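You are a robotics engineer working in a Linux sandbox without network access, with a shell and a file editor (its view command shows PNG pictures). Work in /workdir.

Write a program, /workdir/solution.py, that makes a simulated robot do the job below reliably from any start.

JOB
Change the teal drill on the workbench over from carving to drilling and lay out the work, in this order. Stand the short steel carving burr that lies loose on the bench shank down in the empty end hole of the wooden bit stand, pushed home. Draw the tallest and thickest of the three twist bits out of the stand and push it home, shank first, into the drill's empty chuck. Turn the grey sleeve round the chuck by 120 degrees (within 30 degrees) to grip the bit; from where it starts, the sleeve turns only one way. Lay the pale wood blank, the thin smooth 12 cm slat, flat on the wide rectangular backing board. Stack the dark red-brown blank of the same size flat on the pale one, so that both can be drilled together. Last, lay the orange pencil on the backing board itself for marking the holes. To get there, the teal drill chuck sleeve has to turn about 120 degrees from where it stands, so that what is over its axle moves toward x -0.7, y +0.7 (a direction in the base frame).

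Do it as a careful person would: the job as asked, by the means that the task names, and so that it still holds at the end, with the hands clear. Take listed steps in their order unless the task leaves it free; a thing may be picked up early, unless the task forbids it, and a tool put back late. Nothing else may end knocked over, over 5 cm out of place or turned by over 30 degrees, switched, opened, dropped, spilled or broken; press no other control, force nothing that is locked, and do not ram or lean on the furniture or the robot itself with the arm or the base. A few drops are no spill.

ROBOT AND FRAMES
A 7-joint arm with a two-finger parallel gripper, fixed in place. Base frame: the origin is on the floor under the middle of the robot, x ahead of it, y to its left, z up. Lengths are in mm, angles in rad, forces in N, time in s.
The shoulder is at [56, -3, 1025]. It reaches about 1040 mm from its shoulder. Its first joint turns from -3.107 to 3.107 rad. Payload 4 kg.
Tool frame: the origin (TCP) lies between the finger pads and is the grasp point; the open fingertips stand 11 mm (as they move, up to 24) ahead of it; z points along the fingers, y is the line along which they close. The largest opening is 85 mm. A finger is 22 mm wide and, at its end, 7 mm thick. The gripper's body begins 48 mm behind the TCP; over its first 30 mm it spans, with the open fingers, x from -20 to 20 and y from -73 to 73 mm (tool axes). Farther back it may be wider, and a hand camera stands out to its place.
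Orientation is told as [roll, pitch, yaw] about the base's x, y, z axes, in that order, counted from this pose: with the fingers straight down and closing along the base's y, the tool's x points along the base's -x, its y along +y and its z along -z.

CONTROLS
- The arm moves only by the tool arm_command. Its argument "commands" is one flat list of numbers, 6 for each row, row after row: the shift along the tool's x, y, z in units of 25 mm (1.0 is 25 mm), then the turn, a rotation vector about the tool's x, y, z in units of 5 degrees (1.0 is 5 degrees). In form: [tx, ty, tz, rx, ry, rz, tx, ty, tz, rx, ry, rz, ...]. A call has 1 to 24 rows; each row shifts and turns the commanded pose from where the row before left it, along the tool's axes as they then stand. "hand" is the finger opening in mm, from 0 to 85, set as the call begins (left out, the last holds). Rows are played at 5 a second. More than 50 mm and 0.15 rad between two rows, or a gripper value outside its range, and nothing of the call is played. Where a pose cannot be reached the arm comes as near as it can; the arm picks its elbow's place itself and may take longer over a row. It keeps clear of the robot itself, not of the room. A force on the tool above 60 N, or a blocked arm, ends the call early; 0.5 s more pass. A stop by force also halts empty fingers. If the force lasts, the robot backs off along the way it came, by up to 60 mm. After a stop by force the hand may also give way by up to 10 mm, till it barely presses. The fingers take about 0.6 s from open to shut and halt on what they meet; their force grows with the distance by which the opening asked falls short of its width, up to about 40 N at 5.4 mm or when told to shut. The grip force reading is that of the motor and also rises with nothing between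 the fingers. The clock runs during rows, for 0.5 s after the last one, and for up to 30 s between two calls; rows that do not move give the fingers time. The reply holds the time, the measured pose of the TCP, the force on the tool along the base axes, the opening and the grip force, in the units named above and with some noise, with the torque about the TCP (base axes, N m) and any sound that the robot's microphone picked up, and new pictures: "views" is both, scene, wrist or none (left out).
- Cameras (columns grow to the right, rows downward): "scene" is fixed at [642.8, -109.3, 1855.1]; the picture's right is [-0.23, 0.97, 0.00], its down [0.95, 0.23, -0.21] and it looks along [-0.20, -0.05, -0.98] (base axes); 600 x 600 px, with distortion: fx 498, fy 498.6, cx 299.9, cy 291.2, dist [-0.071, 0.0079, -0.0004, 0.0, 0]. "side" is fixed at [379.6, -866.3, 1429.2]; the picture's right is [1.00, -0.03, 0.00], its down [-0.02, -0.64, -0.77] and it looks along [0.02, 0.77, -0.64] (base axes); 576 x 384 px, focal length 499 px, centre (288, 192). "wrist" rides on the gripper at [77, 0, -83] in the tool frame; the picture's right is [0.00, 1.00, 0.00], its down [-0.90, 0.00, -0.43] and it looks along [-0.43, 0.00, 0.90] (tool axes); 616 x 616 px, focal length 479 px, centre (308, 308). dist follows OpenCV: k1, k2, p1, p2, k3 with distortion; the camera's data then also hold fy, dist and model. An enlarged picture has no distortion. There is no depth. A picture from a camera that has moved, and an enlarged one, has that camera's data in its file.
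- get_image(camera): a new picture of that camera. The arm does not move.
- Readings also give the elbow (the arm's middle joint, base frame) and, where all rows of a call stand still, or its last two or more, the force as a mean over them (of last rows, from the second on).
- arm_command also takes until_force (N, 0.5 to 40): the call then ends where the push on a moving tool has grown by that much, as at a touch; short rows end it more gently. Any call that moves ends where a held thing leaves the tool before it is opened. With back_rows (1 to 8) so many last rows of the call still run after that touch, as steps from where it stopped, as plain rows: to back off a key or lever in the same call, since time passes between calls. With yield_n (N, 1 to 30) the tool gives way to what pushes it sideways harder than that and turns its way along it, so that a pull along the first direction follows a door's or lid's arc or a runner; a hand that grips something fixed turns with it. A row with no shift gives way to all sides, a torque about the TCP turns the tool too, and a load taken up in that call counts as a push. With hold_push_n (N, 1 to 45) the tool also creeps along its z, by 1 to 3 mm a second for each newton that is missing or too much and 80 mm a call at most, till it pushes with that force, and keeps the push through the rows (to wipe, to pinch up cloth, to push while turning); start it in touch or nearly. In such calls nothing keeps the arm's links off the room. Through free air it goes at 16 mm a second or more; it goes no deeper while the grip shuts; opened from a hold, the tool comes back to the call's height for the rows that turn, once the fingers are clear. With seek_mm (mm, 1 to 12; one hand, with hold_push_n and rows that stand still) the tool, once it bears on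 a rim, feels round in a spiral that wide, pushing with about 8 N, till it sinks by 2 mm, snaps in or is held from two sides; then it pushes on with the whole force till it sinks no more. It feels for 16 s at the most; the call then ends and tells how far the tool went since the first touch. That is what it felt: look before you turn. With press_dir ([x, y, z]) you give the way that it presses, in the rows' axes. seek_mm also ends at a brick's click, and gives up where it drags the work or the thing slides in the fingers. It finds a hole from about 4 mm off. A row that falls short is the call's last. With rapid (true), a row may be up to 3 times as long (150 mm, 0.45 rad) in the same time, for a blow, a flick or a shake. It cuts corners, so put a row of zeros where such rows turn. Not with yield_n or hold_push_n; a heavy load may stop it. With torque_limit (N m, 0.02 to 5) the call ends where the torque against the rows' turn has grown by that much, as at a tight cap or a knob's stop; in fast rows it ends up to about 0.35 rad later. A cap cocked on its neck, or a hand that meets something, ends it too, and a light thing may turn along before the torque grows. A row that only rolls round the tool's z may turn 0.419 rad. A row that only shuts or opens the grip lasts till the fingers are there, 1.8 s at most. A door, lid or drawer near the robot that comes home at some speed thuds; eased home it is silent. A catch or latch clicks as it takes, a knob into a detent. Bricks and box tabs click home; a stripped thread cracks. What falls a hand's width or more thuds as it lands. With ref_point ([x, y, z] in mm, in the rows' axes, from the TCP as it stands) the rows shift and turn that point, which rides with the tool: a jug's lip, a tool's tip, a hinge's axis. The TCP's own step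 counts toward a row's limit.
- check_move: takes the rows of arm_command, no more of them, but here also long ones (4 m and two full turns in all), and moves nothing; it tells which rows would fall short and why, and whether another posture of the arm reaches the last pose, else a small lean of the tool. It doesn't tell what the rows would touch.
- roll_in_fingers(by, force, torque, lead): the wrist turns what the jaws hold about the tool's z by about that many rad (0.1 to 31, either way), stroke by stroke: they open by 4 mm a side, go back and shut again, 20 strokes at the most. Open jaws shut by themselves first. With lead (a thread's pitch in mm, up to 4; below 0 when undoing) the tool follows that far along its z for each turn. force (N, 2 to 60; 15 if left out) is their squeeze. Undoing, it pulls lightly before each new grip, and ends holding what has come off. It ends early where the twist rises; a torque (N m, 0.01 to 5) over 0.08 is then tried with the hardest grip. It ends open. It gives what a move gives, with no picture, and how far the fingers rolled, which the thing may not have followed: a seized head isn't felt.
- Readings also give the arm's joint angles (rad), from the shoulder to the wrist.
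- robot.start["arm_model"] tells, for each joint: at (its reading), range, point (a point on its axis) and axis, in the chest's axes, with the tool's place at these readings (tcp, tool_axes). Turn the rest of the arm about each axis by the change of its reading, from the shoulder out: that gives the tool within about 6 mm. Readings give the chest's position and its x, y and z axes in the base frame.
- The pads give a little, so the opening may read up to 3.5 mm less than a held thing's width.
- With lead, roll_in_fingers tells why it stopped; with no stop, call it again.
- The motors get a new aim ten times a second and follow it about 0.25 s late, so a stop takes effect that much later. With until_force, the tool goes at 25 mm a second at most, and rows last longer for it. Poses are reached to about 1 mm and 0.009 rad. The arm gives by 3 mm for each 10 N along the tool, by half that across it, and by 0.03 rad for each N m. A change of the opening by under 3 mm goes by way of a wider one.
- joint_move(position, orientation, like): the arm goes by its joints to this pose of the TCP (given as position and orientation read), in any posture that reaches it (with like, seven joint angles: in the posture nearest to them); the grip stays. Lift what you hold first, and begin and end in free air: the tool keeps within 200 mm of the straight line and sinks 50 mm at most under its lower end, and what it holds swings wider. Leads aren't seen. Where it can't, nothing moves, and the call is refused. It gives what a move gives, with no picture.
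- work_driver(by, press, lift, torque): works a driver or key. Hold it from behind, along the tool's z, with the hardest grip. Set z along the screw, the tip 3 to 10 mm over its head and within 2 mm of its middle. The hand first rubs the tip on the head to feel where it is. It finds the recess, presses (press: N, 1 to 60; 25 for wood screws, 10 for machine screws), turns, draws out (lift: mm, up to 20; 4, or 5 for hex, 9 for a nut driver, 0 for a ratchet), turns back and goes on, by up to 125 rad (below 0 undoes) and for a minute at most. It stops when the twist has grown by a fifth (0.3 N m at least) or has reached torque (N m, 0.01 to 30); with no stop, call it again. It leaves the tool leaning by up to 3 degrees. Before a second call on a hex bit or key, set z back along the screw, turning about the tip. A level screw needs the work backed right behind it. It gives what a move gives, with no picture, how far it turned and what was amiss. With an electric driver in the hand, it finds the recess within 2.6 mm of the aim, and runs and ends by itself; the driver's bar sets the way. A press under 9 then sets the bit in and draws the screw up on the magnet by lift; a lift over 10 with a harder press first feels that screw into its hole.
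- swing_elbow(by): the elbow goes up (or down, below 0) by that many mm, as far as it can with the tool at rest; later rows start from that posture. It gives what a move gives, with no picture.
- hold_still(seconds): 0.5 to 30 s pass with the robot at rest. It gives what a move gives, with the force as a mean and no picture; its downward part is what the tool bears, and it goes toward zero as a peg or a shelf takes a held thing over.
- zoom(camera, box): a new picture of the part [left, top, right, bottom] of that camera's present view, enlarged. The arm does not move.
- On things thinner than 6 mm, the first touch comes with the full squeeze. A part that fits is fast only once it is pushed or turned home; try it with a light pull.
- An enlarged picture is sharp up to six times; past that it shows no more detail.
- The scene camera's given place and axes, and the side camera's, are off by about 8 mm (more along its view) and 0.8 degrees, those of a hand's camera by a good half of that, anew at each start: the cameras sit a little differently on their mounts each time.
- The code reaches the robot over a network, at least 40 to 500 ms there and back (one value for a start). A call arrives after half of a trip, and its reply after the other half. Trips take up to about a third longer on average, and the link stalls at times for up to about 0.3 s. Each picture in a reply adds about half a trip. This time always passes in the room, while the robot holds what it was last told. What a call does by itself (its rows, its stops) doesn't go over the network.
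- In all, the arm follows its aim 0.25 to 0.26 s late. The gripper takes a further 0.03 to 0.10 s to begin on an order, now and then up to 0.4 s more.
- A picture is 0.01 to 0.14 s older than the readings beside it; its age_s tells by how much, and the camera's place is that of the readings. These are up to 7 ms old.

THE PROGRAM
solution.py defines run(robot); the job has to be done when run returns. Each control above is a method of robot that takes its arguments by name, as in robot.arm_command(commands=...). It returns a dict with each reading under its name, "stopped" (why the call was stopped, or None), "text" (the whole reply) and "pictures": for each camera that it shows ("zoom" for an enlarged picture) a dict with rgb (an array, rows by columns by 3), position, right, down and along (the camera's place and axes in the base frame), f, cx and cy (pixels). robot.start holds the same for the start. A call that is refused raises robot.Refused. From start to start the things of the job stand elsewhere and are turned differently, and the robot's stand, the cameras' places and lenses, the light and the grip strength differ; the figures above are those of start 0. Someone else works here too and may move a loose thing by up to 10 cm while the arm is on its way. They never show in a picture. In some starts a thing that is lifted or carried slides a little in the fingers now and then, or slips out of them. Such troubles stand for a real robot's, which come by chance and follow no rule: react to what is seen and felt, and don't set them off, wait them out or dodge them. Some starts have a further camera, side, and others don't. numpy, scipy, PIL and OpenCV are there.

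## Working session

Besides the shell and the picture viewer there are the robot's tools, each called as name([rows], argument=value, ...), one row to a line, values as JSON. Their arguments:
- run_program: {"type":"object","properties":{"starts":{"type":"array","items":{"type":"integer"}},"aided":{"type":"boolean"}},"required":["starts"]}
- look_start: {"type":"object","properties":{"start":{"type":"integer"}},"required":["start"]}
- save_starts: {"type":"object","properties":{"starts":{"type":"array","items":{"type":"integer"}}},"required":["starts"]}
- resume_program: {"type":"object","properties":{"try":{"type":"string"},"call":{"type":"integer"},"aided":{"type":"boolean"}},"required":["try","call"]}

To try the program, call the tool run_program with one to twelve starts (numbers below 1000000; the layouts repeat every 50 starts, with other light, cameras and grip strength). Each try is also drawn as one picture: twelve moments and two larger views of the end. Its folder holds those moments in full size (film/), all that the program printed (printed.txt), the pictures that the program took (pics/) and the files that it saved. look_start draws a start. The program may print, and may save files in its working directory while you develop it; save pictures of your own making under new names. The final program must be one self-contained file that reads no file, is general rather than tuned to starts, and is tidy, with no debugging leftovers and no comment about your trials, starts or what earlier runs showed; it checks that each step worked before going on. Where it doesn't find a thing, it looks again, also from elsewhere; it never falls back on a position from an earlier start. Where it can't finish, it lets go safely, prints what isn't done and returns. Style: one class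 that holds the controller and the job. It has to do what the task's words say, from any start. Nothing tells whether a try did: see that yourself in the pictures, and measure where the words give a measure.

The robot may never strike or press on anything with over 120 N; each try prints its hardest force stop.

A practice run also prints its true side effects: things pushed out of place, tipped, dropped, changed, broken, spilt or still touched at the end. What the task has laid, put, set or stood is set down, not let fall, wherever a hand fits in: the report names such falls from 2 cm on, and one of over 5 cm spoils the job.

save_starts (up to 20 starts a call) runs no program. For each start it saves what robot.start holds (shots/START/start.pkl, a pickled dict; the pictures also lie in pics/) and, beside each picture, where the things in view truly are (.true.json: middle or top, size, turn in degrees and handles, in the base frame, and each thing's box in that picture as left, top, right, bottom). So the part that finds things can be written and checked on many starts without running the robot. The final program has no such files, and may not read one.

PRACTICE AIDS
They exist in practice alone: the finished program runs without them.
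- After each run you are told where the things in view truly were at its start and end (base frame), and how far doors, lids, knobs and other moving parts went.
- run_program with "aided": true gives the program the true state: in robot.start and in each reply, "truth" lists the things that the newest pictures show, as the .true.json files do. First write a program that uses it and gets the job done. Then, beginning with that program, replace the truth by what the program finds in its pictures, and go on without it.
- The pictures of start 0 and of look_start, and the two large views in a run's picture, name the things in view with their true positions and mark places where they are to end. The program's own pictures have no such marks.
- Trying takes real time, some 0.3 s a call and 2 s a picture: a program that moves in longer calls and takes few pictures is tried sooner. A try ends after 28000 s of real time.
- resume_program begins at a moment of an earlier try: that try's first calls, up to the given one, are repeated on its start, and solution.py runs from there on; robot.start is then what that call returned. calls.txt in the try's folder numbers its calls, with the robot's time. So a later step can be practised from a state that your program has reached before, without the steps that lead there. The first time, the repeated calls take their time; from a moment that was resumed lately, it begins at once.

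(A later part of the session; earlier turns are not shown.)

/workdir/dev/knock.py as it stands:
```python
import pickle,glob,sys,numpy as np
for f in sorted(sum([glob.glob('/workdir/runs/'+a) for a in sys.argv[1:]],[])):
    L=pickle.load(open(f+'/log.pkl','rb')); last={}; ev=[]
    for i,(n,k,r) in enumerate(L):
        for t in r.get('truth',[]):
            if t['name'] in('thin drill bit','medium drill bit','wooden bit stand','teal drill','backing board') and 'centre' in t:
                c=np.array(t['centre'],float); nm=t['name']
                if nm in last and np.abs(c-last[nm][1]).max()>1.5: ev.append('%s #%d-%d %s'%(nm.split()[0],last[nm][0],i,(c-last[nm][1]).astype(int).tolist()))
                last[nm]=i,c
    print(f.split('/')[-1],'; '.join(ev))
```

run_program(starts=[151,152,154,155,156,157,158,159,160,162], aided=false)

```text
start 151: the program ran to its end; ended at 616 s after 349 calls; force stops 0; side effects: none; picture: runs/028_start151/film.png
truly, at the start (base frame, mm): carving burr middle [279.0, -292.0, 803.0], turned 73.0 degrees; fourth stand hole top [402.0, -277.0, 808.0], turned -45.0 degrees; thick drill bit middle [422.0, -257.0, 857.0], turned -135.0 degrees; teal drill chuck mouth top [394.0, -459.0, 835.0], turned 134.0 degrees; teal drill chuck sleeve middle [385.0, -468.0, 835.0], turned to 0.0 degrees (shut 0.0, open 240.0); pale wood blank middle [314.0, -138.0, 809.0], turned -13.0 degrees; backing board top [714.0, -148.0, 822.0], turned -45.0 degrees; dark wood blank middle [628.0, -44.0, 809.0], turned 56.0 degrees; orange pencil middle [443.0, 53.0, 803.0], turned 41.0 degrees; medium drill bit middle [441.0, -237.0, 852.0], turned -135.0 degrees; thin drill bit middle [461.0, -218.0, 847.0],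 turned -135.0 degrees; wooden bit stand middle [431.0, -247.0, 817.0], turned -135.0 degrees; teal drill chuck middle [393.0, -461.0, 835.0], turned to 0.0 degrees (shut 0.0, open 360.0); wood paring middle [622.0, -396.0, 802.0], turned -15.0 degrees
truly, at the end (base frame, mm): carving burr middle [401.0, -277.0, 834.0], turned 20.0 degrees; fourth stand hole top [402.0, -277.0, 808.0], turned -45.0 degrees; thick drill bit middle [431.0, -425.0, 832.0], turned 60.0 degrees; teal drill chuck mouth top [395.0, -460.0, 835.0], turned 133.0 degrees; teal drill chuck sleeve middle [386.0, -469.0, 835.0], turned to 120.7 degrees (shut 0.0, open 240.0); pale wood blank middle [644.0, -217.0, 831.0], turned -135.0 degrees; backing board top [714.0, -148.0, 822.0], turned -45.0 degrees; dark wood blank middle [644.0, -216.0, 849.0], turned 45.0 degrees; orange pencil middle [749.0, -86.0, 825.0], turned 45.0 degrees; backing board middle [714.0, -148.0, 811.0], turned -135.0 degrees; wood paring middle [866.0, -145.0, 802.0], turned 55.0 degrees; sanding block middle [969.0, -134.0, 815.0], turned -135.0 degrees; thin drill bit middle [461.0, -218.0, 847.0], turned -135.0 degrees; medium drill bit middle [441.0, -238.0, 852.0], turned -135.0 degrees; open polish tin middle [937.0, -314.0, 814.0], turned -45.0 degrees; wood paring middle [622.0, -396.0, 802.0], turned -15.0 degrees
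truly, parts that move: teal drill chuck sleeve turns from 0 (shut) to 240 (open) degrees: 0 at the start, 0 to 120.7 on the way, 120.7 at the end; teal drill chuck turns from 0 (shut) to 360 (open) degrees: 0 at the start, -0.1 to 0 on the way, -0.1 at the end; teal drill direction switch slides from 0 (shut) to 6 (open) mm: -0 at the start, -0 to -0 on the way, -0 at the end; teal drill trigger slides from 0 (shut) to 9 (open) mm: -0 at the start, -0 to -0 on the way, -0 at the end; teal drill lock button slides from 0 (shut) to 4 (open) mm: -0 at the start, -0 to -0 on the way, -0 at the end; middle bench drawer slides from 0 (shut) to 360 (open) mm: 0 at the start, 0 to 0 on the way, 0 at the end; right bench drawer slides from 0 (shut) to 360 (open) mm: 0 at the start, 0 to 0 on the way, 0 at the end; left bench drawer slides from 0 (shut) to 360 (open) mm: 0 at the start, 0 to 0 on the way, 0 at the end
The job is done.
calls 350 cpu 66 MB 287

start 152: the program ran to its end; ended at 616 s after 338 calls; force stops 0; side effects: none; picture: runs/028_start152/film.png
truly, at the start (base frame, mm): carving burr middle [40.0, -404.0, 803.0], turned 28.0 degrees; fourth stand hole top [138.0, -480.0, 808.0], turned -90.0 degrees; thick drill bit middle [166.0, -480.0, 857.0], turned 180.0 degrees; teal drill chuck mouth top [4.0, -604.0, 835.0], turned 89.0 degrees; teal drill chuck sleeve middle [-9.0, -604.0, 835.0], turned to 0.0 degrees (shut 0.0, open 240.0); pale wood blank middle [444.0, -308.0, 809.0], turned -166.0 degrees; backing board top [450.0, -610.0, 822.0], turned -90.0 degrees; dark wood blank middle [646.0, -410.0, 809.0], turned 168.0 degrees; orange pencil middle [755.0, -494.0, 803.0], turned 14.0 degrees; backing board middle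 [450.0, -610.0, 811.0], turned 180.0 degrees; wooden bit stand middle [180.0, -480.0, 817.0], turned 180.0 degrees
truly, at the end (base frame, mm): carving burr middle [139.0, -480.0, 834.0], turned -3.0 degrees; fourth stand hole top [138.0, -480.0, 808.0], turned -90.0 degrees; thick drill bit middle [53.0, -606.0, 832.0], turned -100.0 degrees; teal drill chuck mouth top [4.0, -605.0, 835.0], turned 88.0 degrees; teal drill chuck sleeve middle [-9.0, -604.0, 835.0], turned to 119.6 degrees (shut 0.0, open 240.0); pale wood blank middle [349.0, -611.0, 831.0], turned -180.0 degrees; backing board top [450.0, -610.0, 822.0], turned -90.0 degrees; dark wood blank middle [348.0, -612.0, 849.0], turned -179.0 degrees; orange pencil middle [520.0, -610.0, 825.0], turned 0.0 degrees; backing board middle [450.0, -610.0, 811.0], turned 180.0 degrees; wood paring middle [560.0, -715.0, 802.0], turned 10.0 degrees; sanding block middle [640.0, -780.0, 815.0], turned 180.0 degrees; open polish tin middle [490.0, -885.0, 814.0], turned -90.0 degrees; wood paring middle [210.0, -720.0, 802.0], turned -60.0 degrees; wood paring middle [780.0, -560.0, 802.0], turned -30.0 degrees; wooden bit stand middle [180.0, -480.0, 817.0], turned 180.0 degrees
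truly, parts that move: teal drill chuck sleeve turns from 0 (shut) to 240 (open) degrees: 0 at the start, 0 to 119.6 on the way, 119.6 at the end; teal drill chuck turns from 0 (shut) to 360 (open) degrees: 0 at the start, -0.1 to 0 on the way, -0.1 at the end; teal drill trigger slides from 0 (shut) to 9 (open) mm: -0 at the start, -0 to -0 on the way, -0 at the end; teal drill direction switch slides from 0 (shut) to 6 (open) mm: -0 at the start, -0 to -0 on the way, -0 at the end; teal drill lock button slides from 0 (shut) to 4 (open) mm: -0 at the start, -0 to -0 on the way, -0 at the end; vice jaw slides from -30 (shut) to 15 (open) mm: 0 at the start, 0 to 0 on the way, 0 at the end; vice screw bar turns from -2700 (shut) to 1350 (open) degrees: 0 at the start, 0 to 0 on the way, 0 at the end; left bench drawer slides from 0 (shut) to 360 (open) mm: 0 at the start, 0 to 0 on the way, 0 at the end
The job is done.
calls 339 cpu 65 MB 291

start 154: the program ran to its end; ended at 853 s after 607 calls; force stops 0; side effects: none; picture: runs/028_start154/film.png
truly, at the start (base frame, mm): carving burr middle [659.0, 404.0, 803.0], turned -152.0 degrees; fourth stand hole top [562.0, 480.0, 808.0], turned 90.0 degrees; thick drill bit middle [534.0, 480.0, 857.0], turned 0.0 degrees; teal drill chuck mouth top [696.0, 604.0, 835.0], turned -91.0 degrees; teal drill chuck sleeve middle [709.0, 604.0, 835.0], turned to 0.0 degrees (shut 0.0, open 240.0); pale wood blank middle [311.0, 436.0, 809.0], turned -37.0 degrees; backing board top [250.0, 610.0, 822.0], turned 90.0 degrees; dark wood blank middle [87.0, 448.0, 809.0], turned 86.0 degrees; orange pencil middle [19.0, 585.0, 803.0], turned -73.0 degrees; medium drill bit middle [506.0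, 480.0, 852.0], turned 0.0 degrees; wooden bit stand middle [520.0, 480.0, 817.0], turned 0.0 degrees
truly, at the end (base frame, mm): carving burr middle [562.0, 482.0, 834.0], turned 120.0 degrees; fourth stand hole top [562.0, 480.0, 808.0], turned 90.0 degrees; thick drill bit middle [647.0, 605.0, 832.0], turned 17.0 degrees; teal drill chuck mouth top [696.0, 604.0, 835.0], turned -91.0 degrees; teal drill chuck sleeve middle [709.0, 604.0, 835.0], turned to 119.4 degrees (shut 0.0, open 240.0); pale wood blank middle [151.0, 610.0, 831.0], turned 0.0 degrees; backing board top [250.0, 610.0, 822.0], turned 90.0 degrees; dark wood blank middle [151.0, 610.0, 849.0], turned -180.0 degrees; orange pencil middle [301.0, 590.0, 825.0], turned 180.0 degrees; backing board middle [250.0, 610.0, 811.0], turned 0.0 degrees; wood paring middle [140.0, 715.0, 802.0], turned -170.0 degrees; thin drill bit middle [478.0, 480.0, 847.0], turned 0.0 degrees; medium drill bit middle [506.0, 480.0, 852.0], turned 0.0 degrees; wood paring middle [490.0, 720.0, 802.0], turned 120.0 degrees; wooden bit stand middle [520.0, 480.0, 817.0], turned 0.0 degrees; sanding block middle [60.0, 780.0, 815.0], turned 0.0 degrees
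truly, parts that move: teal drill chuck sleeve turns from 0 (shut) to 240 (open) degrees: 0 at the start, 0 to 119.5 on the way, 119.4 at the end; teal drill chuck turns from 0 (shut) to 360 (open) degrees: 0 at the start, -0.1 to 0 on the way, -0.1 at the end; middle bench drawer slides from 0 (shut) to 360 (open) mm: 0 at the start, 0 to 0 on the way, 0 at the end; teal drill direction switch slides from 0 (shut) to 6 (open) mm: -0 at the start, -0 to -0 on the way, -0 at the end; teal drill trigger slides from 0 (shut) to 9 (open) mm: -0 at the start, -0 to -0 on the way, -0 at the end; teal drill lock button slides from 0 (shut) to 4 (open) mm: -0 at the start, -0 to -0 on the way, -0 at the end; vice jaw slides from -30 (shut) to 15 (open) mm: 0 at the start, 0 to 0 on the way, 0 at the end; vice screw bar turns from -2700 (shut) to 1350 (open) degrees: 0 at the start, 0 to 0 on the way, 0 at the end
lay_pencil: the pencil is no longer where it was
lay_pencil: the arm finds no way there
The job is done.
calls 445 cpu 74 MB 291

start 155: the program ran to its end; ended at 616 s after 340 calls; force stops 0; side effects: none; picture: runs/028_start155/film.png
truly, at the start (base frame, mm): carving burr middle [90.0, -404.0, 803.0], turned 28.0 degrees; fourth stand hole top [188.0, -480.0, 808.0], turned -90.0 degrees; thick drill bit middle [216.0, -480.0, 857.0], turned 180.0 degrees; teal drill chuck mouth top [54.0, -604.0, 835.0], turned 89.0 degrees; teal drill chuck sleeve middle [41.0, -604.0, 835.0], turned to 0.0 degrees (shut 0.0, open 240.0); pale wood blank middle [428.0, -436.0, 809.0], turned -41.0 degrees; backing board top [500.0, -610.0, 822.0], turned -90.0 degrees; dark wood blank middle [675.0, -371.0, 809.0], turned -108.0 degrees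; orange pencil middle [561.0, -409.0, 803.0], turned -122.0 degrees; medium drill bit middle [244.0, -480.0, 852.0], turned 180.0 degrees; thin drill bit middle [272.0, -480.0, 847.0], turned 180.0 degrees; wooden bit stand middle [230.0, -480.0, 817.0], turned 180.0 degrees; teal drill chuck middle [51.0, -604.0, 835.0], turned to 0.0 degrees (shut 0.0, open 360.0)
truly, at the end (base frame, mm): carving burr middle [187.0, -480.0, 834.0], turned 22.0 degrees; fourth stand hole top [188.0, -480.0, 808.0], turned -90.0 degrees; thick drill bit middle [103.0, -604.0, 832.0], turned 66.0 degrees; teal drill chuck mouth top [54.0, -604.0, 835.0], turned 89.0 degrees; teal drill chuck sleeve middle [41.0, -604.0, 835.0], turned to 118.4 degrees (shut 0.0, open 240.0); pale wood blank middle [401.0, -609.0, 831.0], turned 0.0 degrees; backing board top [500.0, -610.0, 822.0], turned -90.0 degrees; dark wood blank middle [401.0, -608.0, 849.0], turned 0.0 degrees; orange pencil middle [568.0, -612.0, 825.0], turned -20.0 degrees; backing board middle [500.0, -610.0, 811.0], turned 180.0 degrees; wood paring middle [610.0, -715.0, 802.0], turned 10.0 degrees; sanding block middle [690.0, -780.0, 815.0], turned 180.0 degrees; thin drill bit middle [272.0, -480.0, 847.0], turned 180.0 degrees; medium drill bit middle [244.0, -480.0, 852.0], turned 180.0 degrees; open polish tin middle [540.0, -885.0, 814.0], turned -90.0 degrees; wood paring middle [830.0, -560.0, 802.0], turned -30.0 degrees
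truly, parts that move: teal drill chuck sleeve turns from 0 (shut) to 240 (open) degrees: 0 at the start, 0 to 118.7 on the way, 118.4 at the end; teal drill chuck turns from 0 (shut) to 360 (open) degrees: 0 at the start, 0 to 0.1 on the way, -0 at the end; middle bench drawer slides from 0 (shut) to 360 (open) mm: 0 at the start, 0 to 0 on the way, 0 at the end; teal drill direction switch slides from 0 (shut) to 6 (open) mm: -0 at the start, -0 to -0 on the way, -0 at the end; teal drill trigger slides from 0 (shut) to 9 (open) mm: -0 at the start, -0 to -0 on the way, -0 at the end; teal drill lock button slides from 0 (shut) to 4 (open) mm: -0 at the start, -0 to -0 on the way, -0 at the end; vice jaw slides from -30 (shut) to 15 (open) mm: 0 at the start, 0 to 0 on the way, 0 at the end; vice screw bar turns from -2700 (shut) to 1350 (open) degrees: 0 at the start, 0 to 0 on the way, 0 at the end
The job is done.
calls 341 cpu 63 MB 289

start 156: the program ran to its end; ended at 663 s after 380 calls; force stops 0; side effects: none; picture: runs/028_start156/film.png
truly, at the start (base frame, mm): carving burr middle [90.0, -354.0, 803.0], turned 28.0 degrees; fourth stand hole top [188.0, -430.0, 808.0], turned -90.0 degrees; thick drill bit middle [216.0, -430.0, 857.0], turned 180.0 degrees; teal drill chuck mouth top [54.0, -554.0, 835.0], turned 89.0 degrees; teal drill chuck sleeve middle [41.0, -554.0, 835.0], turned to 0.0 degrees (shut 0.0, open 240.0); pale wood blank middle [324.0, -264.0, 809.0], turned -74.0 degrees; backing board top [500.0, -560.0, 822.0], turned -90.0 degrees; dark wood blank middle [465.0, -303.0, 809.0], turned 97.0 degrees; orange pencil middle [795.0, -408.0, 803.0], turned -63.0 degrees; teal drill chuck middle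 [51.0, -554.0, 835.0], turned to 0.0 degrees (shut 0.0, open 360.0); medium drill bit middle [244.0, -430.0, 852.0], turned 180.0 degrees; wooden bit stand middle [230.0, -430.0, 817.0], turned 180.0 degrees; thin drill bit middle [272.0, -430.0, 847.0], turned 180.0 degrees; teal drill middle [-97.0, -630.0, 827.0], turned 0.0 degrees; teal drill trigger middle [-137.0, -618.0, 828.0], slid to -0.0 (shut 0.0, open 9.0); teal drill lock button middle [-173.0, -642.0, 848.0], slid to -0.0 (shut 0.0, open 4.0)
truly, at the end (base frame, mm): carving burr middle [188.0, -430.0, 834.0], turned -8.0 degrees; fourth stand hole top [188.0, -430.0, 808.0], turned -90.0 degrees; thick drill bit middle [103.0, -555.0, 832.0], turned 80.0 degrees; teal drill chuck mouth top [54.0, -554.0, 835.0], turned 88.0 degrees; teal drill chuck sleeve middle [41.0, -554.0, 835.0], turned to 117.7 degrees (shut 0.0, open 240.0); pale wood blank middle [398.0, -539.0, 831.0], turned 180.0 degrees; backing board top [500.0, -560.0, 822.0], turned -90.0 degrees; dark wood blank middle [399.0, -539.0, 849.0], turned 0.0 degrees; orange pencil middle [569.0, -560.0, 825.0], turned 0.0 degrees; backing board middle [500.0, -560.0, 811.0], turned 180.0 degrees; wood paring middle [610.0, -665.0, 802.0], turned 10.0 degrees; sanding block middle [690.0, -730.0, 815.0], turned 180.0 degrees; medium drill bit middle [244.0, -430.0, 852.0], turned 180.0 degrees; open polish tin middle [540.0, -835.0, 814.0], turned -90.0 degrees; wood paring middle [260.0, -670.0, 802.0], turned -60.0 degrees; wood paring middle [830.0, -510.0, 802.0], turned -30.0 degrees
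truly, parts that move: teal drill chuck sleeve turns from 0 (shut) to 240 (open) degrees: 0 at the start, 0 to 117.7 on the way, 117.7 at the end; teal drill chuck turns from 0 (shut) to 360 (open) degrees: 0 at the start, 0 to 0.3 on the way, 0.3 at the end; teal drill trigger slides from 0 (shut) to 9 (open) mm: -0 at the start, -0 to -0 on the way, -0 at the end; teal drill lock button slides from 0 (shut) to 4 (open) mm: -0 at the start, -0 to -0 on the way, -0 at the end; teal drill direction switch slides from 0 (shut) to 6 (open) mm: -0 at the start, -0 to -0 on the way, -0 at the end; vice jaw slides from -30 (shut) to 15 (open) mm: 0 at the start, 0 to 0 on the way, 0 at the end; vice screw bar turns from -2700 (shut) to 1350 (open) degrees: 0 at the start, 0 to 0 on the way, 0 at the end; spring clamp arm turns from 0 (shut) to 42 (open) degrees: -0 at the start, -0 to -0 on the way, -0 at the end
stack_dark: the dark blank slipped out of the fingers
The job is done.
calls 381 cpu 68 MB 287

start 157: the program ran to its end; ended at 597 s after 347 calls; force stops 0; side effects: none; picture: runs/028_start157/film.png
truly, at the start (base frame, mm): carving burr middle [90.0, -354.0, 803.0], turned 28.0 degrees; fourth stand hole top [188.0, -430.0, 808.0], turned -90.0 degrees; thick drill bit middle [216.0, -430.0, 857.0], turned 180.0 degrees; teal drill chuck mouth top [54.0, -554.0, 835.0], turned 89.0 degrees; teal drill chuck sleeve middle [41.0, -554.0, 835.0], turned to 0.0 degrees (shut 0.0, open 240.0); pale wood blank middle [200.0, -516.0, 809.0], turned 23.0 degrees; backing board top [500.0, -560.0, 822.0], turned -90.0 degrees; dark wood blank middle [663.0, -412.0, 809.0], turned -49.0 degrees; orange pencil middle [803.0, -384.0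, 803.0], turned 48.0 degrees; teal drill chuck middle [51.0, -554.0, 835.0], turned to 0.0 degrees (shut 0.0, open 360.0); teal drill middle [-97.0, -630.0, 827.0], turned 0.0 degrees; teal drill direction switch middle [-130.0, -596.0, 827.0], slid to -0.0 (shut 0.0, open 6.0); teal drill trigger middle [-137.0, -618.0, 828.0], slid to -0.0 (shut 0.0, open 9.0); medium drill bit middle [244.0, -430.0, 852.0], turned 180.0 degrees; quench tin middle [-305.0, -520.0, 848.0], turned -90.0 degrees; wooden bit stand middle [230.0, -430.0, 817.0], turned 180.0 degrees
truly, at the end (base frame, mm): carving burr middle [188.0, -430.0, 834.0], turned -12.0 degrees; fourth stand hole top [188.0, -430.0, 808.0], turned -90.0 degrees; thick drill bit middle [103.0, -556.0, 832.0], turned 80.0 degrees; teal drill chuck mouth top [54.0, -554.0, 835.0], turned 89.0 degrees; teal drill chuck sleeve middle [41.0, -554.0, 835.0], turned to 119.7 degrees (shut 0.0, open 240.0); pale wood blank middle [398.0, -540.0, 831.0], turned 0.0 degrees; backing board top [500.0, -560.0, 822.0], turned -90.0 degrees; dark wood blank middle [399.0, -540.0, 849.0], turned 0.0 degrees; orange pencil middle [590.0, -559.0, 825.0], turned -1.0 degrees; backing board middle [500.0, -560.0, 811.0], turned 180.0 degrees; wood paring middle [610.0, -665.0, 802.0], turned 10.0 degrees; sanding block middle [690.0, -730.0, 815.0], turned 180.0 degrees; thin drill bit middle [272.0, -430.0, 847.0], turned 180.0 degrees; open polish tin middle [540.0, -835.0, 814.0], turned -90.0 degrees; wood paring middle [830.0, -510.0, 802.0], turned -30.0 degrees; medium drill bit middle [244.0, -430.0, 852.0], turned 180.0 degrees
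truly, parts that move: teal drill chuck sleeve turns from 0 (shut) to 240 (open) degrees: 0 at the start, 0 to 119.7 on the way, 119.7 at the end; teal drill chuck turns from 0 (shut) to 360 (open) degrees: 0 at the start, -0.1 to 0 on the way, -0.1 at the end; teal drill direction switch slides from 0 (shut) to 6 (open) mm: -0 at the start, -0 to -0 on the way, -0 at the end; teal drill trigger slides from 0 (shut) to 9 (open) mm: -0 at the start, -0 to -0 on the way, -0 at the end; vice jaw slides from -30 (shut) to 15 (open) mm: 0 at the start, 0 to 0 on the way, 0 at the end; vice screw bar turns from -2700 (shut) to 1350 (open) degrees: 0 at the start, 0 to 0 on the way, 0 at the end; teal drill lock button slides from 0 (shut) to 4 (open) mm: -0 at the start, -0 to -0 on the way, -0 at the end; spring clamp arm turns from 0 (shut) to 42 (open) degrees: -0 at the start, -0 to -0 on the way, -0 at the end
The job is done.
calls 348 cpu 63 MB 287

start 158: the program ran to its end; ended at 761 s after 337 calls; force stops 0; side effects: none; picture: runs/028_start158/film.png
truly, at the start (base frame, mm): carving burr middle [90.0, -354.0, 803.0], turned 28.0 degrees; fourth stand hole top [188.0, -430.0, 808.0], turned -90.0 degrees; thick drill bit middle [216.0, -430.0, 857.0], turned 180.0 degrees; teal drill chuck mouth top [54.0, -554.0, 835.0], turned 89.0 degrees; teal drill chuck sleeve middle [41.0, -554.0, 835.0], turned to 0.0 degrees (shut 0.0, open 240.0); pale wood blank middle [532.0, -407.0, 809.0], turned -135.0 degrees; backing board top [500.0, -560.0, 822.0], turned -90.0 degrees; dark wood blank middle [653.0, -263.0, 809.0], turned -89.0 degrees; orange pencil middle [701.0, -400.0, 803.0], turned -145.0 degrees; medium drill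 bit middle [244.0, -430.0, 852.0], turned -180.0 degrees; thin drill bit middle [272.0, -430.0, 847.0], turned 180.0 degrees; wooden bit stand middle [230.0, -430.0, 817.0], turned 180.0 degrees; teal drill chuck middle [51.0, -554.0, 835.0], turned to 0.0 degrees (shut 0.0, open 360.0); teal drill middle [-97.0, -630.0, 827.0], turned 0.0 degrees; teal drill direction switch middle [-130.0, -596.0, 827.0], slid to -0.0 (shut 0.0, open 6.0); teal drill trigger middle [-137.0, -618.0, 828.0], slid to -0.0 (shut 0.0, open 9.0)
truly, at the end (base frame, mm): carving burr middle [188.0, -429.0, 834.0], turned -5.0 degrees; fourth stand hole top [188.0, -430.0, 808.0], turned -90.0 degrees; thick drill bit middle [103.0, -555.0, 832.0], turned 71.0 degrees; teal drill chuck mouth top [54.0, -555.0, 835.0], turned 88.0 degrees; teal drill chuck sleeve middle [41.0, -554.0, 835.0], turned to 119.9 degrees (shut 0.0, open 240.0); pale wood blank middle [399.0, -539.0, 831.0], turned -180.0 degrees; backing board top [500.0, -560.0, 822.0], turned -90.0 degrees; dark wood blank middle [399.0, -538.0, 849.0], turned -179.0 degrees; orange pencil middle [551.0, -560.0, 825.0], turned -180.0 degrees; backing board middle [500.0, -560.0, 811.0], turned -180.0 degrees; wood paring middle [610.0, -665.0, 802.0], turned 10.0 degrees; sanding block middle [690.0, -730.0, 815.0], turned 180.0 degrees; thin drill bit middle [272.0, -430.0, 847.0], turned 180.0 degrees; medium drill bit middle [244.0, -430.0, 852.0], turned 180.0 degrees; open polish tin middle [540.0, -835.0, 814.0], turned -90.0 degrees; wood paring middle [260.0, -670.0, 802.0], turned -60.0 degrees
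truly, parts that move: teal drill chuck sleeve turns from 0 (shut) to 240 (open) degrees: 0 at the start, 0 to 120 on the way, 119.9 at the end; teal drill chuck turns from 0 (shut) to 360 (open) degrees: 0 at the start, -0.1 to 0 on the way, -0.1 at the end; teal drill direction switch slides from 0 (shut) to 6 (open) mm: -0 at the start, -0 to -0 on the way, -0 at the end; teal drill trigger slides from 0 (shut) to 9 (open) mm: -0 at the start, -0 to -0 on the way, -0 at the end; middle bench drawer slides from 0 (shut) to 360 (open) mm: 0 at the start, 0 to 0 on the way, 0 at the end; teal drill lock button slides from 0 (shut) to 4 (open) mm: -0 at the start, -0 to -0 on the way, -0 at the end; left bench drawer slides from 0 (shut) to 360 (open) mm: 0 at the start, 0 to 0 on the way, 0 at the end; vice screw bar turns from -2700 (shut) to 1350 (open) degrees: 0 at the start, 0 to 0 on the way, 0 at the end
The job is done.
calls 338 cpu 62 MB 286

start 159: the program ran to its end; ended at 723 s after 385 calls; force stops 0; side effects: none; picture: runs/028_start159/film.png
truly, at the start (base frame, mm): carving burr middle [40.0, -404.0, 803.0], turned 28.0 degrees; fourth stand hole top [138.0, -480.0, 808.0], turned -90.0 degrees; thick drill bit middle [166.0, -480.0, 857.0], turned 180.0 degrees; teal drill chuck mouth top [4.0, -604.0, 835.0], turned 89.0 degrees; teal drill chuck sleeve middle [-9.0, -604.0, 835.0], turned to 0.0 degrees (shut 0.0, open 240.0); pale wood blank middle [302.0, -326.0, 809.0], turned -128.0 degrees; backing board top [450.0, -610.0, 822.0], turned -90.0 degrees; dark wood blank middle [663.0, -382.0, 809.0], turned -71.0 degrees; orange pencil middle [394.0, -490.0, 803.0], turned 11.0 degrees; teal drill chuck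 middle [1.0, -604.0, 835.0], turned to 0.0 degrees (shut 0.0, open 360.0); teal drill middle [-147.0, -680.0, 827.0], turned 0.0 degrees; medium drill bit middle [194.0, -480.0, 852.0], turned 180.0 degrees; wooden bit stand middle [180.0, -480.0, 817.0], turned 180.0 degrees; teal drill direction switch middle [-180.0, -646.0, 827.0], slid to -0.0 (shut 0.0, open 6.0); thin drill bit middle [222.0, -480.0, 847.0], turned 180.0 degrees; teal drill trigger middle [-187.0, -668.0, 828.0], slid to -0.0 (shut 0.0, open 9.0)
truly, at the end (base frame, mm): carving burr middle [139.0, -480.0, 834.0], turned 9.0 degrees; fourth stand hole top [138.0, -480.0, 808.0], turned -90.0 degrees; thick drill bit middle [54.0, -606.0, 832.0], turned 80.0 degrees; teal drill chuck mouth top [4.0, -604.0, 835.0], turned 88.0 degrees; teal drill chuck sleeve middle [-9.0, -604.0, 835.0], turned to 120.3 degrees (shut 0.0, open 240.0); pale wood blank middle [351.0, -610.0, 831.0], turned 180.0 degrees; backing board top [450.0, -610.0, 822.0], turned -90.0 degrees; dark wood blank middle [355.0, -610.0, 849.0], turned 0.0 degrees; orange pencil middle [519.0, -611.0, 825.0], turned 0.0 degrees; backing board middle [450.0, -610.0, 811.0], turned 180.0 degrees; wood paring middle [560.0, -715.0, 802.0], turned 10.0 degrees; sanding block middle [640.0, -780.0, 815.0], turned 180.0 degrees; medium drill bit middle [194.0, -480.0, 852.0], turned 180.0 degrees; open polish tin middle [490.0, -885.0, 814.0], turned -90.0 degrees; wood paring middle [210.0, -720.0, 802.0], turned -60.0 degrees; wood paring middle [780.0, -560.0, 802.0], turned -30.0 degrees
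truly, parts that move: teal drill chuck sleeve turns from 0 (shut) to 240 (open) degrees: 0 at the start, 0 to 120.3 on the way, 120.3 at the end; teal drill chuck turns from 0 (shut) to 360 (open) degrees: 0 at the start, -0.1 to 0 on the way, -0.1 at the end; teal drill direction switch slides from 0 (shut) to 6 (open) mm: -0 at the start, -0 to -0 on the way, -0 at the end; teal drill trigger slides from 0 (shut) to 9 (open) mm: -0 at the start, -0 to -0 on the way, -0 at the end; middle bench drawer slides from 0 (shut) to 360 (open) mm: 0 at the start, 0 to 0 on the way, 0 at the end; teal drill lock button slides from 0 (shut) to 4 (open) mm: -0 at the start, -0 to -0 on the way, -0 at the end; vice jaw slides from -30 (shut) to 15 (open) mm: 0 at the start, 0 to 0 on the way, 0 at the end; left bench drawer slides from 0 (shut) to 360 (open) mm: 0 at the start, 0 to 0 on the way, 0 at the end
lay_pale: the pale blank slipped out of the fingers
The job is done.
calls 386 cpu 69 MB 287

start 160: the program ran to its end; ended at 669 s after 338 calls; force stops 0; side effects: none; picture: runs/028_start160/film.png
truly, at the start (base frame, mm): carving burr middle [40.0, -404.0, 803.0], turned 28.0 degrees; fourth stand hole top [138.0, -480.0, 808.0], turned -90.0 degrees; thick drill bit middle [166.0, -480.0, 857.0], turned 180.0 degrees; teal drill chuck mouth top [4.0, -604.0, 835.0], turned 89.0 degrees; teal drill chuck sleeve middle [-9.0, -604.0, 835.0], turned to 0.0 degrees (shut 0.0, open 240.0); pale wood blank middle [446.0, -415.0, 809.0], turned -109.0 degrees; backing board top [450.0, -610.0, 822.0], turned -90.0 degrees; dark wood blank middle [642.0, -298.0, 809.0], turned 152.0 degrees; orange pencil middle [590.0, -487.0, 803.0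], turned 6.0 degrees; teal drill chuck middle [1.0, -604.0, 835.0], turned to 0.0 degrees (shut 0.0, open 360.0); medium drill bit middle [194.0, -480.0, 852.0], turned 180.0 degrees; wooden bit stand middle [180.0, -480.0, 817.0], turned 180.0 degrees; teal drill middle [-147.0, -680.0, 827.0], turned 0.0 degrees; thin drill bit middle [222.0, -480.0, 847.0], turned 180.0 degrees; teal drill direction switch middle [-180.0, -646.0, 827.0], slid to -0.0 (shut 0.0, open 6.0)
truly, at the end (base frame, mm): carving burr middle [137.0, -480.0, 834.0], turned -5.0 degrees; fourth stand hole top [138.0, -480.0, 808.0], turned -90.0 degrees; thick drill bit middle [53.0, -605.0, 832.0], turned 68.0 degrees; teal drill chuck mouth top [4.0, -604.0, 835.0], turned 88.0 degrees; teal drill chuck sleeve middle [-9.0, -604.0, 835.0], turned to 119.9 degrees (shut 0.0, open 240.0); pale wood blank middle [348.0, -610.0, 831.0], turned 180.0 degrees; backing board top [450.0, -610.0, 822.0], turned -90.0 degrees; dark wood blank middle [348.0, -609.0, 849.0], turned -180.0 degrees; orange pencil middle [518.0, -610.0, 825.0], turned 0.0 degrees; backing board middle [450.0, -610.0, 811.0], turned 180.0 degrees; wood paring middle [560.0, -715.0, 802.0], turned 10.0 degrees; sanding block middle [640.0, -780.0, 815.0], turned 180.0 degrees; medium drill bit middle [194.0, -480.0, 852.0], turned 180.0 degrees; open polish tin middle [490.0, -885.0, 814.0], turned -90.0 degrees; wood paring middle [210.0, -720.0, 802.0], turned -60.0 degrees; wood paring middle [780.0, -560.0, 802.0], turned -30.0 degrees
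truly, parts that move: teal drill chuck sleeve turns from 0 (shut) to 240 (open) degrees: 0 at the start, 0 to 119.9 on the way, 119.9 at the end; teal drill chuck turns from 0 (shut) to 360 (open) degrees: 0 at the start, 0 to 0.3 on the way, 0.2 at the end; teal drill direction switch slides from 0 (shut) to 6 (open) mm: -0 at the start, -0 to -0 on the way, -0 at the end; middle bench drawer slides from 0 (shut) to 360 (open) mm: 0 at the start, 0 to 0 on the way, 0 at the end; teal drill trigger slides from 0 (shut) to 9 (open) mm: -0 at the start, -0 to -0 on the way, -0 at the end; teal drill lock button slides from 0 (shut) to 4 (open) mm: -0 at the start, -0 to -0 on the way, -0 at the end; left bench drawer slides from 0 (shut) to 360 (open) mm: 0 at the start, 0 to 0 on the way, 0 at the end; vice screw bar turns from -2700 (shut) to 1350 (open) degrees: 0 at the start, 0 to 0 on the way, 0 at the end
The job is done.
calls 339 cpu 62 MB 286

start 162: the program ran to its end; ended at 667 s after 335 calls; force stops 0; side effects: none; picture: runs/028_start162/film.png
truly, at the start (base frame, mm): carving burr middle [40.0, -404.0, 803.0], turned 28.0 degrees; fourth stand hole top [138.0, -480.0, 808.0], turned -90.0 degrees; thick drill bit middle [166.0, -480.0, 857.0], turned 180.0 degrees; teal drill chuck mouth top [4.0, -604.0, 835.0], turned 89.0 degrees; teal drill chuck sleeve middle [-9.0, -604.0, 835.0], turned to 0.0 degrees (shut 0.0, open 240.0); pale wood blank middle [358.0, -378.0, 809.0], turned -89.0 degrees; backing board top [450.0, -610.0, 822.0], turned -90.0 degrees; dark wood blank middle [655.0, -345.0, 809.0], turned -6.0 degrees; orange pencil middle [363.0, -484.0, 803.0], turned -179.0 degrees; teal drill chuck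 middle [1.0, -604.0, 835.0], turned to 0.0 degrees (shut 0.0, open 360.0); teal drill middle [-147.0, -680.0, 827.0], turned 0.0 degrees; medium drill bit middle [194.0, -480.0, 852.0], turned 180.0 degrees; teal drill direction switch middle [-180.0, -646.0, 827.0], slid to -0.0 (shut 0.0, open 6.0); wooden bit stand middle [180.0, -480.0, 817.0], turned 180.0 degrees; teal drill trigger middle [-187.0, -668.0, 828.0], slid to -0.0 (shut 0.0, open 9.0); quench tin middle [-355.0, -570.0, 848.0], turned -90.0 degrees
truly, at the end (base frame, mm): carving burr middle [138.0, -480.0, 834.0], turned 7.0 degrees; fourth stand hole top [138.0, -480.0, 808.0], turned -90.0 degrees; thick drill bit middle [53.0, -605.0, 832.0], turned 65.0 degrees; teal drill chuck mouth top [4.0, -604.0, 835.0], turned 88.0 degrees; teal drill chuck sleeve middle [-9.0, -604.0, 835.0], turned to 118.9 degrees (shut 0.0, open 240.0); pale wood blank middle [350.0, -609.0, 831.0], turned -180.0 degrees; backing board top [450.0, -610.0, 822.0], turned -90.0 degrees; dark wood blank middle [350.0, -610.0, 849.0], turned 1.0 degrees; orange pencil middle [502.0, -608.0, 825.0], turned 160.0 degrees; backing board middle [450.0, -610.0, 811.0], turned 180.0 degrees; wood paring middle [560.0, -715.0, 802.0], turned 10.0 degrees; sanding block middle [640.0, -780.0, 815.0], turned 180.0 degrees; thin drill bit middle [222.0, -480.0, 847.0], turned 180.0 degrees; medium drill bit middle [194.0, -480.0, 852.0], turned 180.0 degrees; open polish tin middle [490.0, -885.0, 814.0], turned -90.0 degrees; wood paring middle [210.0, -720.0, 802.0], turned -60.0 degrees
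truly, parts that move: teal drill chuck sleeve turns from 0 (shut) to 240 (open) degrees: 0 at the start, 0 to 118.9 on the way, 118.9 at the end; teal drill chuck turns from 0 (shut) to 360 (open) degrees: 0 at the start, 0 to 0.1 on the way, 0.1 at the end; teal drill direction switch slides from 0 (shut) to 6 (open) mm: -0 at the start, -0 to -0 on the way, -0 at the end; teal drill trigger slides from 0 (shut) to 9 (open) mm: -0 at the start, -0 to -0 on the way, -0 at the end; middle bench drawer slides from 0 (shut) to 360 (open) mm: 0 at the start, 0 to 0 on the way, 0 at the end; teal drill lock button slides from 0 (shut) to 4 (open) mm: -0 at the start, -0 to -0 on the way, -0 at the end; vice screw bar turns from -2700 (shut) to 1350 (open) degrees: 0 at the start, 0 to 0 on the way, 0 at the end; vice jaw slides from -30 (shut) to 15 (open) mm: 0 at the start, 0 to 0 on the way, 0 at the end
The job is done.
calls 336 cpu 65 MB 288
```

```bash
cd /workdir; cd dev; python3 knock.py '028*'; cd ..; grep -n 'STEP lay_pencil' runs/028_start154/diag.txt; awk '/STEP lay_pencil 1/,/STEP lay_pencil 2/' runs/028_start154/diag.txt | cut -c1-230 | uniq -c | grep -v '  fit ' | awk 'NR<70 || NR>150' | head -130; grep -c REFUSED runs/028*/diag.txt
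```

```text
028_start151 
028_start152 
028_start154 
028_start155 
028_start156 
028_start157 
028_start158 
028_start159 
028_start160 
028_start162 
560:STEP lay_pencil 0
596:STEP lay_pencil 1
718:STEP lay_pencil 2
      1 STEP lay_pencil 1
      1 find board
      1    #340 665.8 joint  [244.5, 577.2, 1106.5] F[-0.3, 0.6, 0.3] T[-0.02, 0.0, -0.03] w21.8/0.1  
      1    #341 666.6 arm_c {'until_force': 7.0} [244.2, 577.5, 1106.2] F[0.31, -0.27, 0.43] T[-0.02, 0.02, -0.01] w21.8/0.0  
      1    #342 668.5 arm_c {'hand': 85.0} [244.2, 577.5, 1106.2] F[0.01, 0.0, -0.01] T[0.0, 0.02, -0.02] w85.2/0.0  
      1    #343 get_image {'camera': 'wrist'}
      1   search board wrist [(0.33, [392.0, 617.0]), (0.3, [252.0, 612.0]), (0.28, [252.0, 524.0]), (0.26, [144.0, 524.0])] 0s
      1 FOUND board [250.1 609.7 822. ] no truth
      1 find pencil
      1    #344 671.4 joint  [21.4, 561.0, 1024.9] F[-0.3, -0.6, 0.3] T[0.03, 0.0, -0.02] w85.2/0.1  
      1    #345 672.2 arm_c {'until_force': 7.0} [21.7, 561.1, 1024.6] F[-0.01, -0.29, -0.24] T[-0.02, 0.01, 0.02] w85.2/0.1  
      1    #346 673.7 arm_c {'hand': 85.0} [21.7, 561.1, 1024.6] F[-0.09, -0.12, -0.25] T[0.01, -0.02, 0.01] w85.2/0.1  
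      1    #347 get_image {'camera': 'wrist'}
      1   search pencil wrist [(0.61, [-43.0, 507.0]), (0.37, [72.0, 613.0]), (0.34, [146.0, 682.0]), (0.3, [75.0, 754.0])] 0s
      1    #348 zoom {'camera': 'wrist', 'box': [174, 178, 443, 446]}
      1    #349 zoom {'camera': 'wrist', 'box': [75, 294, 331, 550]}
      1 FOUND pencil [-44.  519.8 804.3] no truth
      2 REFUSED joint_move it found no way there; nothing moved
      1    #350 678.7 joint  [-6.9, 554.8, 1012.6] F[0.6, -0.1, -0.3] T[0.03, 0.05, 0.02] w85.2/0.1  
      4 REFUSED joint_move it found no way there; nothing moved
      1    #351 680.2 joint  [-9.7, 554.7, 1011.1] F[0.8, 0.2, -0.7] T[0.0, 0.01, 0.0] w85.2/0.1  
      4 REFUSED joint_move it found no way there; nothing moved
      1    #352 681.8 joint  [-12.8, 553.9, 1010.2] F[0.6, -0.4, -0.2] T[0.0, -0.01, 0.03] w85.2/0.2  
      5 REFUSED joint_move it found no way there; nothing moved
      1    #353 685.4 joint  [-79.5, 519.5, 987.6] F[0.3, -0.5, 0.3] T[0.01, 0.0, 0.01] w85.2/0.0  
      1    #354 687.2 arm_c {'until_force': 7.0} [-79.0, 519.0, 957.2] F[0.5, -0.2, 0.2] T[-0.01, -0.04, -0.01] w85.2/0.0  
      1    #355 688.7 arm_c {'hand': 85.0} [-79.1, 519.1, 957.3] F[-0.03, -0.17, 0.04] T[0.01, -0.04, 0.01] w85.2/0.1  
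      1    #356 get_image {'camera': 'wrist'}
      1    #357 zoom {'camera': 'wrist', 'box': [175, 179, 445, 449]}
      1    #358 690.1 arm_c  [-78.8, 520.2, 988.5] F[-0.9, 0.7, 0.2] T[0.02, 0.01, -0.01] w85.2/0.1  
      1 REFUSED joint_move it found no way there; nothing moved
      1    #359 692.9 joint  [-92.6, 480.3, 1006.8] F[0.1, -0.5, 0.1] T[-0.01, 0.0, -0.01] w85.2/0.0  
      1 REFUSED joint_move it found no way there; nothing moved
      1    #360 694.8 joint  [-98.4, 460.2, 1014.2] F[-1.0, 0.0, -0.2] T[-0.01, -0.03, 0.0] w85.2/0.1  
      7 REFUSED joint_move it found no way there; nothing moved
      1    #361 696.8 joint  [-98.4, 458.9, 1013.9] F[-0.5, 0.8, 0.0] T[0.0, 0.01, 0.01] w85.2/0.1  
      4 REFUSED joint_move it found no way there; nothing moved
      1    #362 698.4 joint  [-98.7, 457.8, 1013.9] F[0.4, -0.6, 0.3] T[0.02, -0.03, -0.03] w85.2/0.0  
      5 REFUSED joint_move it found no way there; nothing moved
      1    #363 700.7 joint  [-102.9, 443.3, 1018.7] F[0.2, -0.1, 0.4] T[-0.01, 0.02, 0.0] w85.2/0.0  
      1    #364 701.6 arm_c {'until_force': 7.0} [-102.8, 443.3, 1018.6] F[-0.32, -0.14, 0.37] T[0.0, -0.01, -0.01] w85.2/0.0  
      1    #365 703.1 arm_c {'hand': 85.0} [-102.8, 443.3, 1018.7] F[-0.1, 0.23, 0.2] T[0.0, 0.0, -0.01] w85.2/0.0  
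      1    #366 get_image {'camera': 'wrist'}
      1    #367 zoom {'camera': 'wrist', 'box': [145, 238, 352, 445]}
      1    #368 715.1 joint  [-10.7, 531.9, 987.9] F[-0.5, -0.2, 0.2] T[0.03, -0.03, 0.0] w85.2/0.0  
      1    #369 716.9 arm_c {'until_force': 7.0} [-10.5, 532.2, 956.8] F[-0.2, -0.7, -0.2] T[0.02, -0.04, 0.0] w85.2/0.0  
      1    #370 718.4 arm_c {'hand': 85.0} [-10.6, 532.2, 956.9] F[-0.1, -0.06, 0.14] T[-0.01, -0.02, 0.0] w85.2/0.0  
      1    #371 get_image {'camera': 'wrist'}
      1    #372 zoom {'camera': 'wrist', 'box': [173, 179, 443, 449]}
      1    #373 719.8 arm_c  [-12.2, 533.8, 986.4] F[0.5, -0.4, -0.7] T[-0.01, 0.02, -0.01] w85.2/0.0  
     27 REFUSED joint_move it found no way there; nothing moved
      1    #374 725.0 joint  [-19.2, 521.7, 996.9] F[-0.1, 0.3, 0.4] T[-0.01, -0.02, 0.02] w85.2/0.0  
      4 REFUSED joint_move it found no way there; nothing moved
      1 SETBACK lay_pencil the arm finds no way there
      1 STEP lay_pencil 2
runs/028_start151/diag.txt:0
runs/028_start152/diag.txt:0
runs/028_start154/diag.txt:163
runs/028_start155/diag.txt:0
runs/028_start156/diag.txt:0
runs/028_start157/diag.txt:0
runs/028_start158/diag.txt:0
runs/028_start159/diag.txt:0
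runs/028_start160/diag.txt:0
runs/028_start162/diag.txt:0
```

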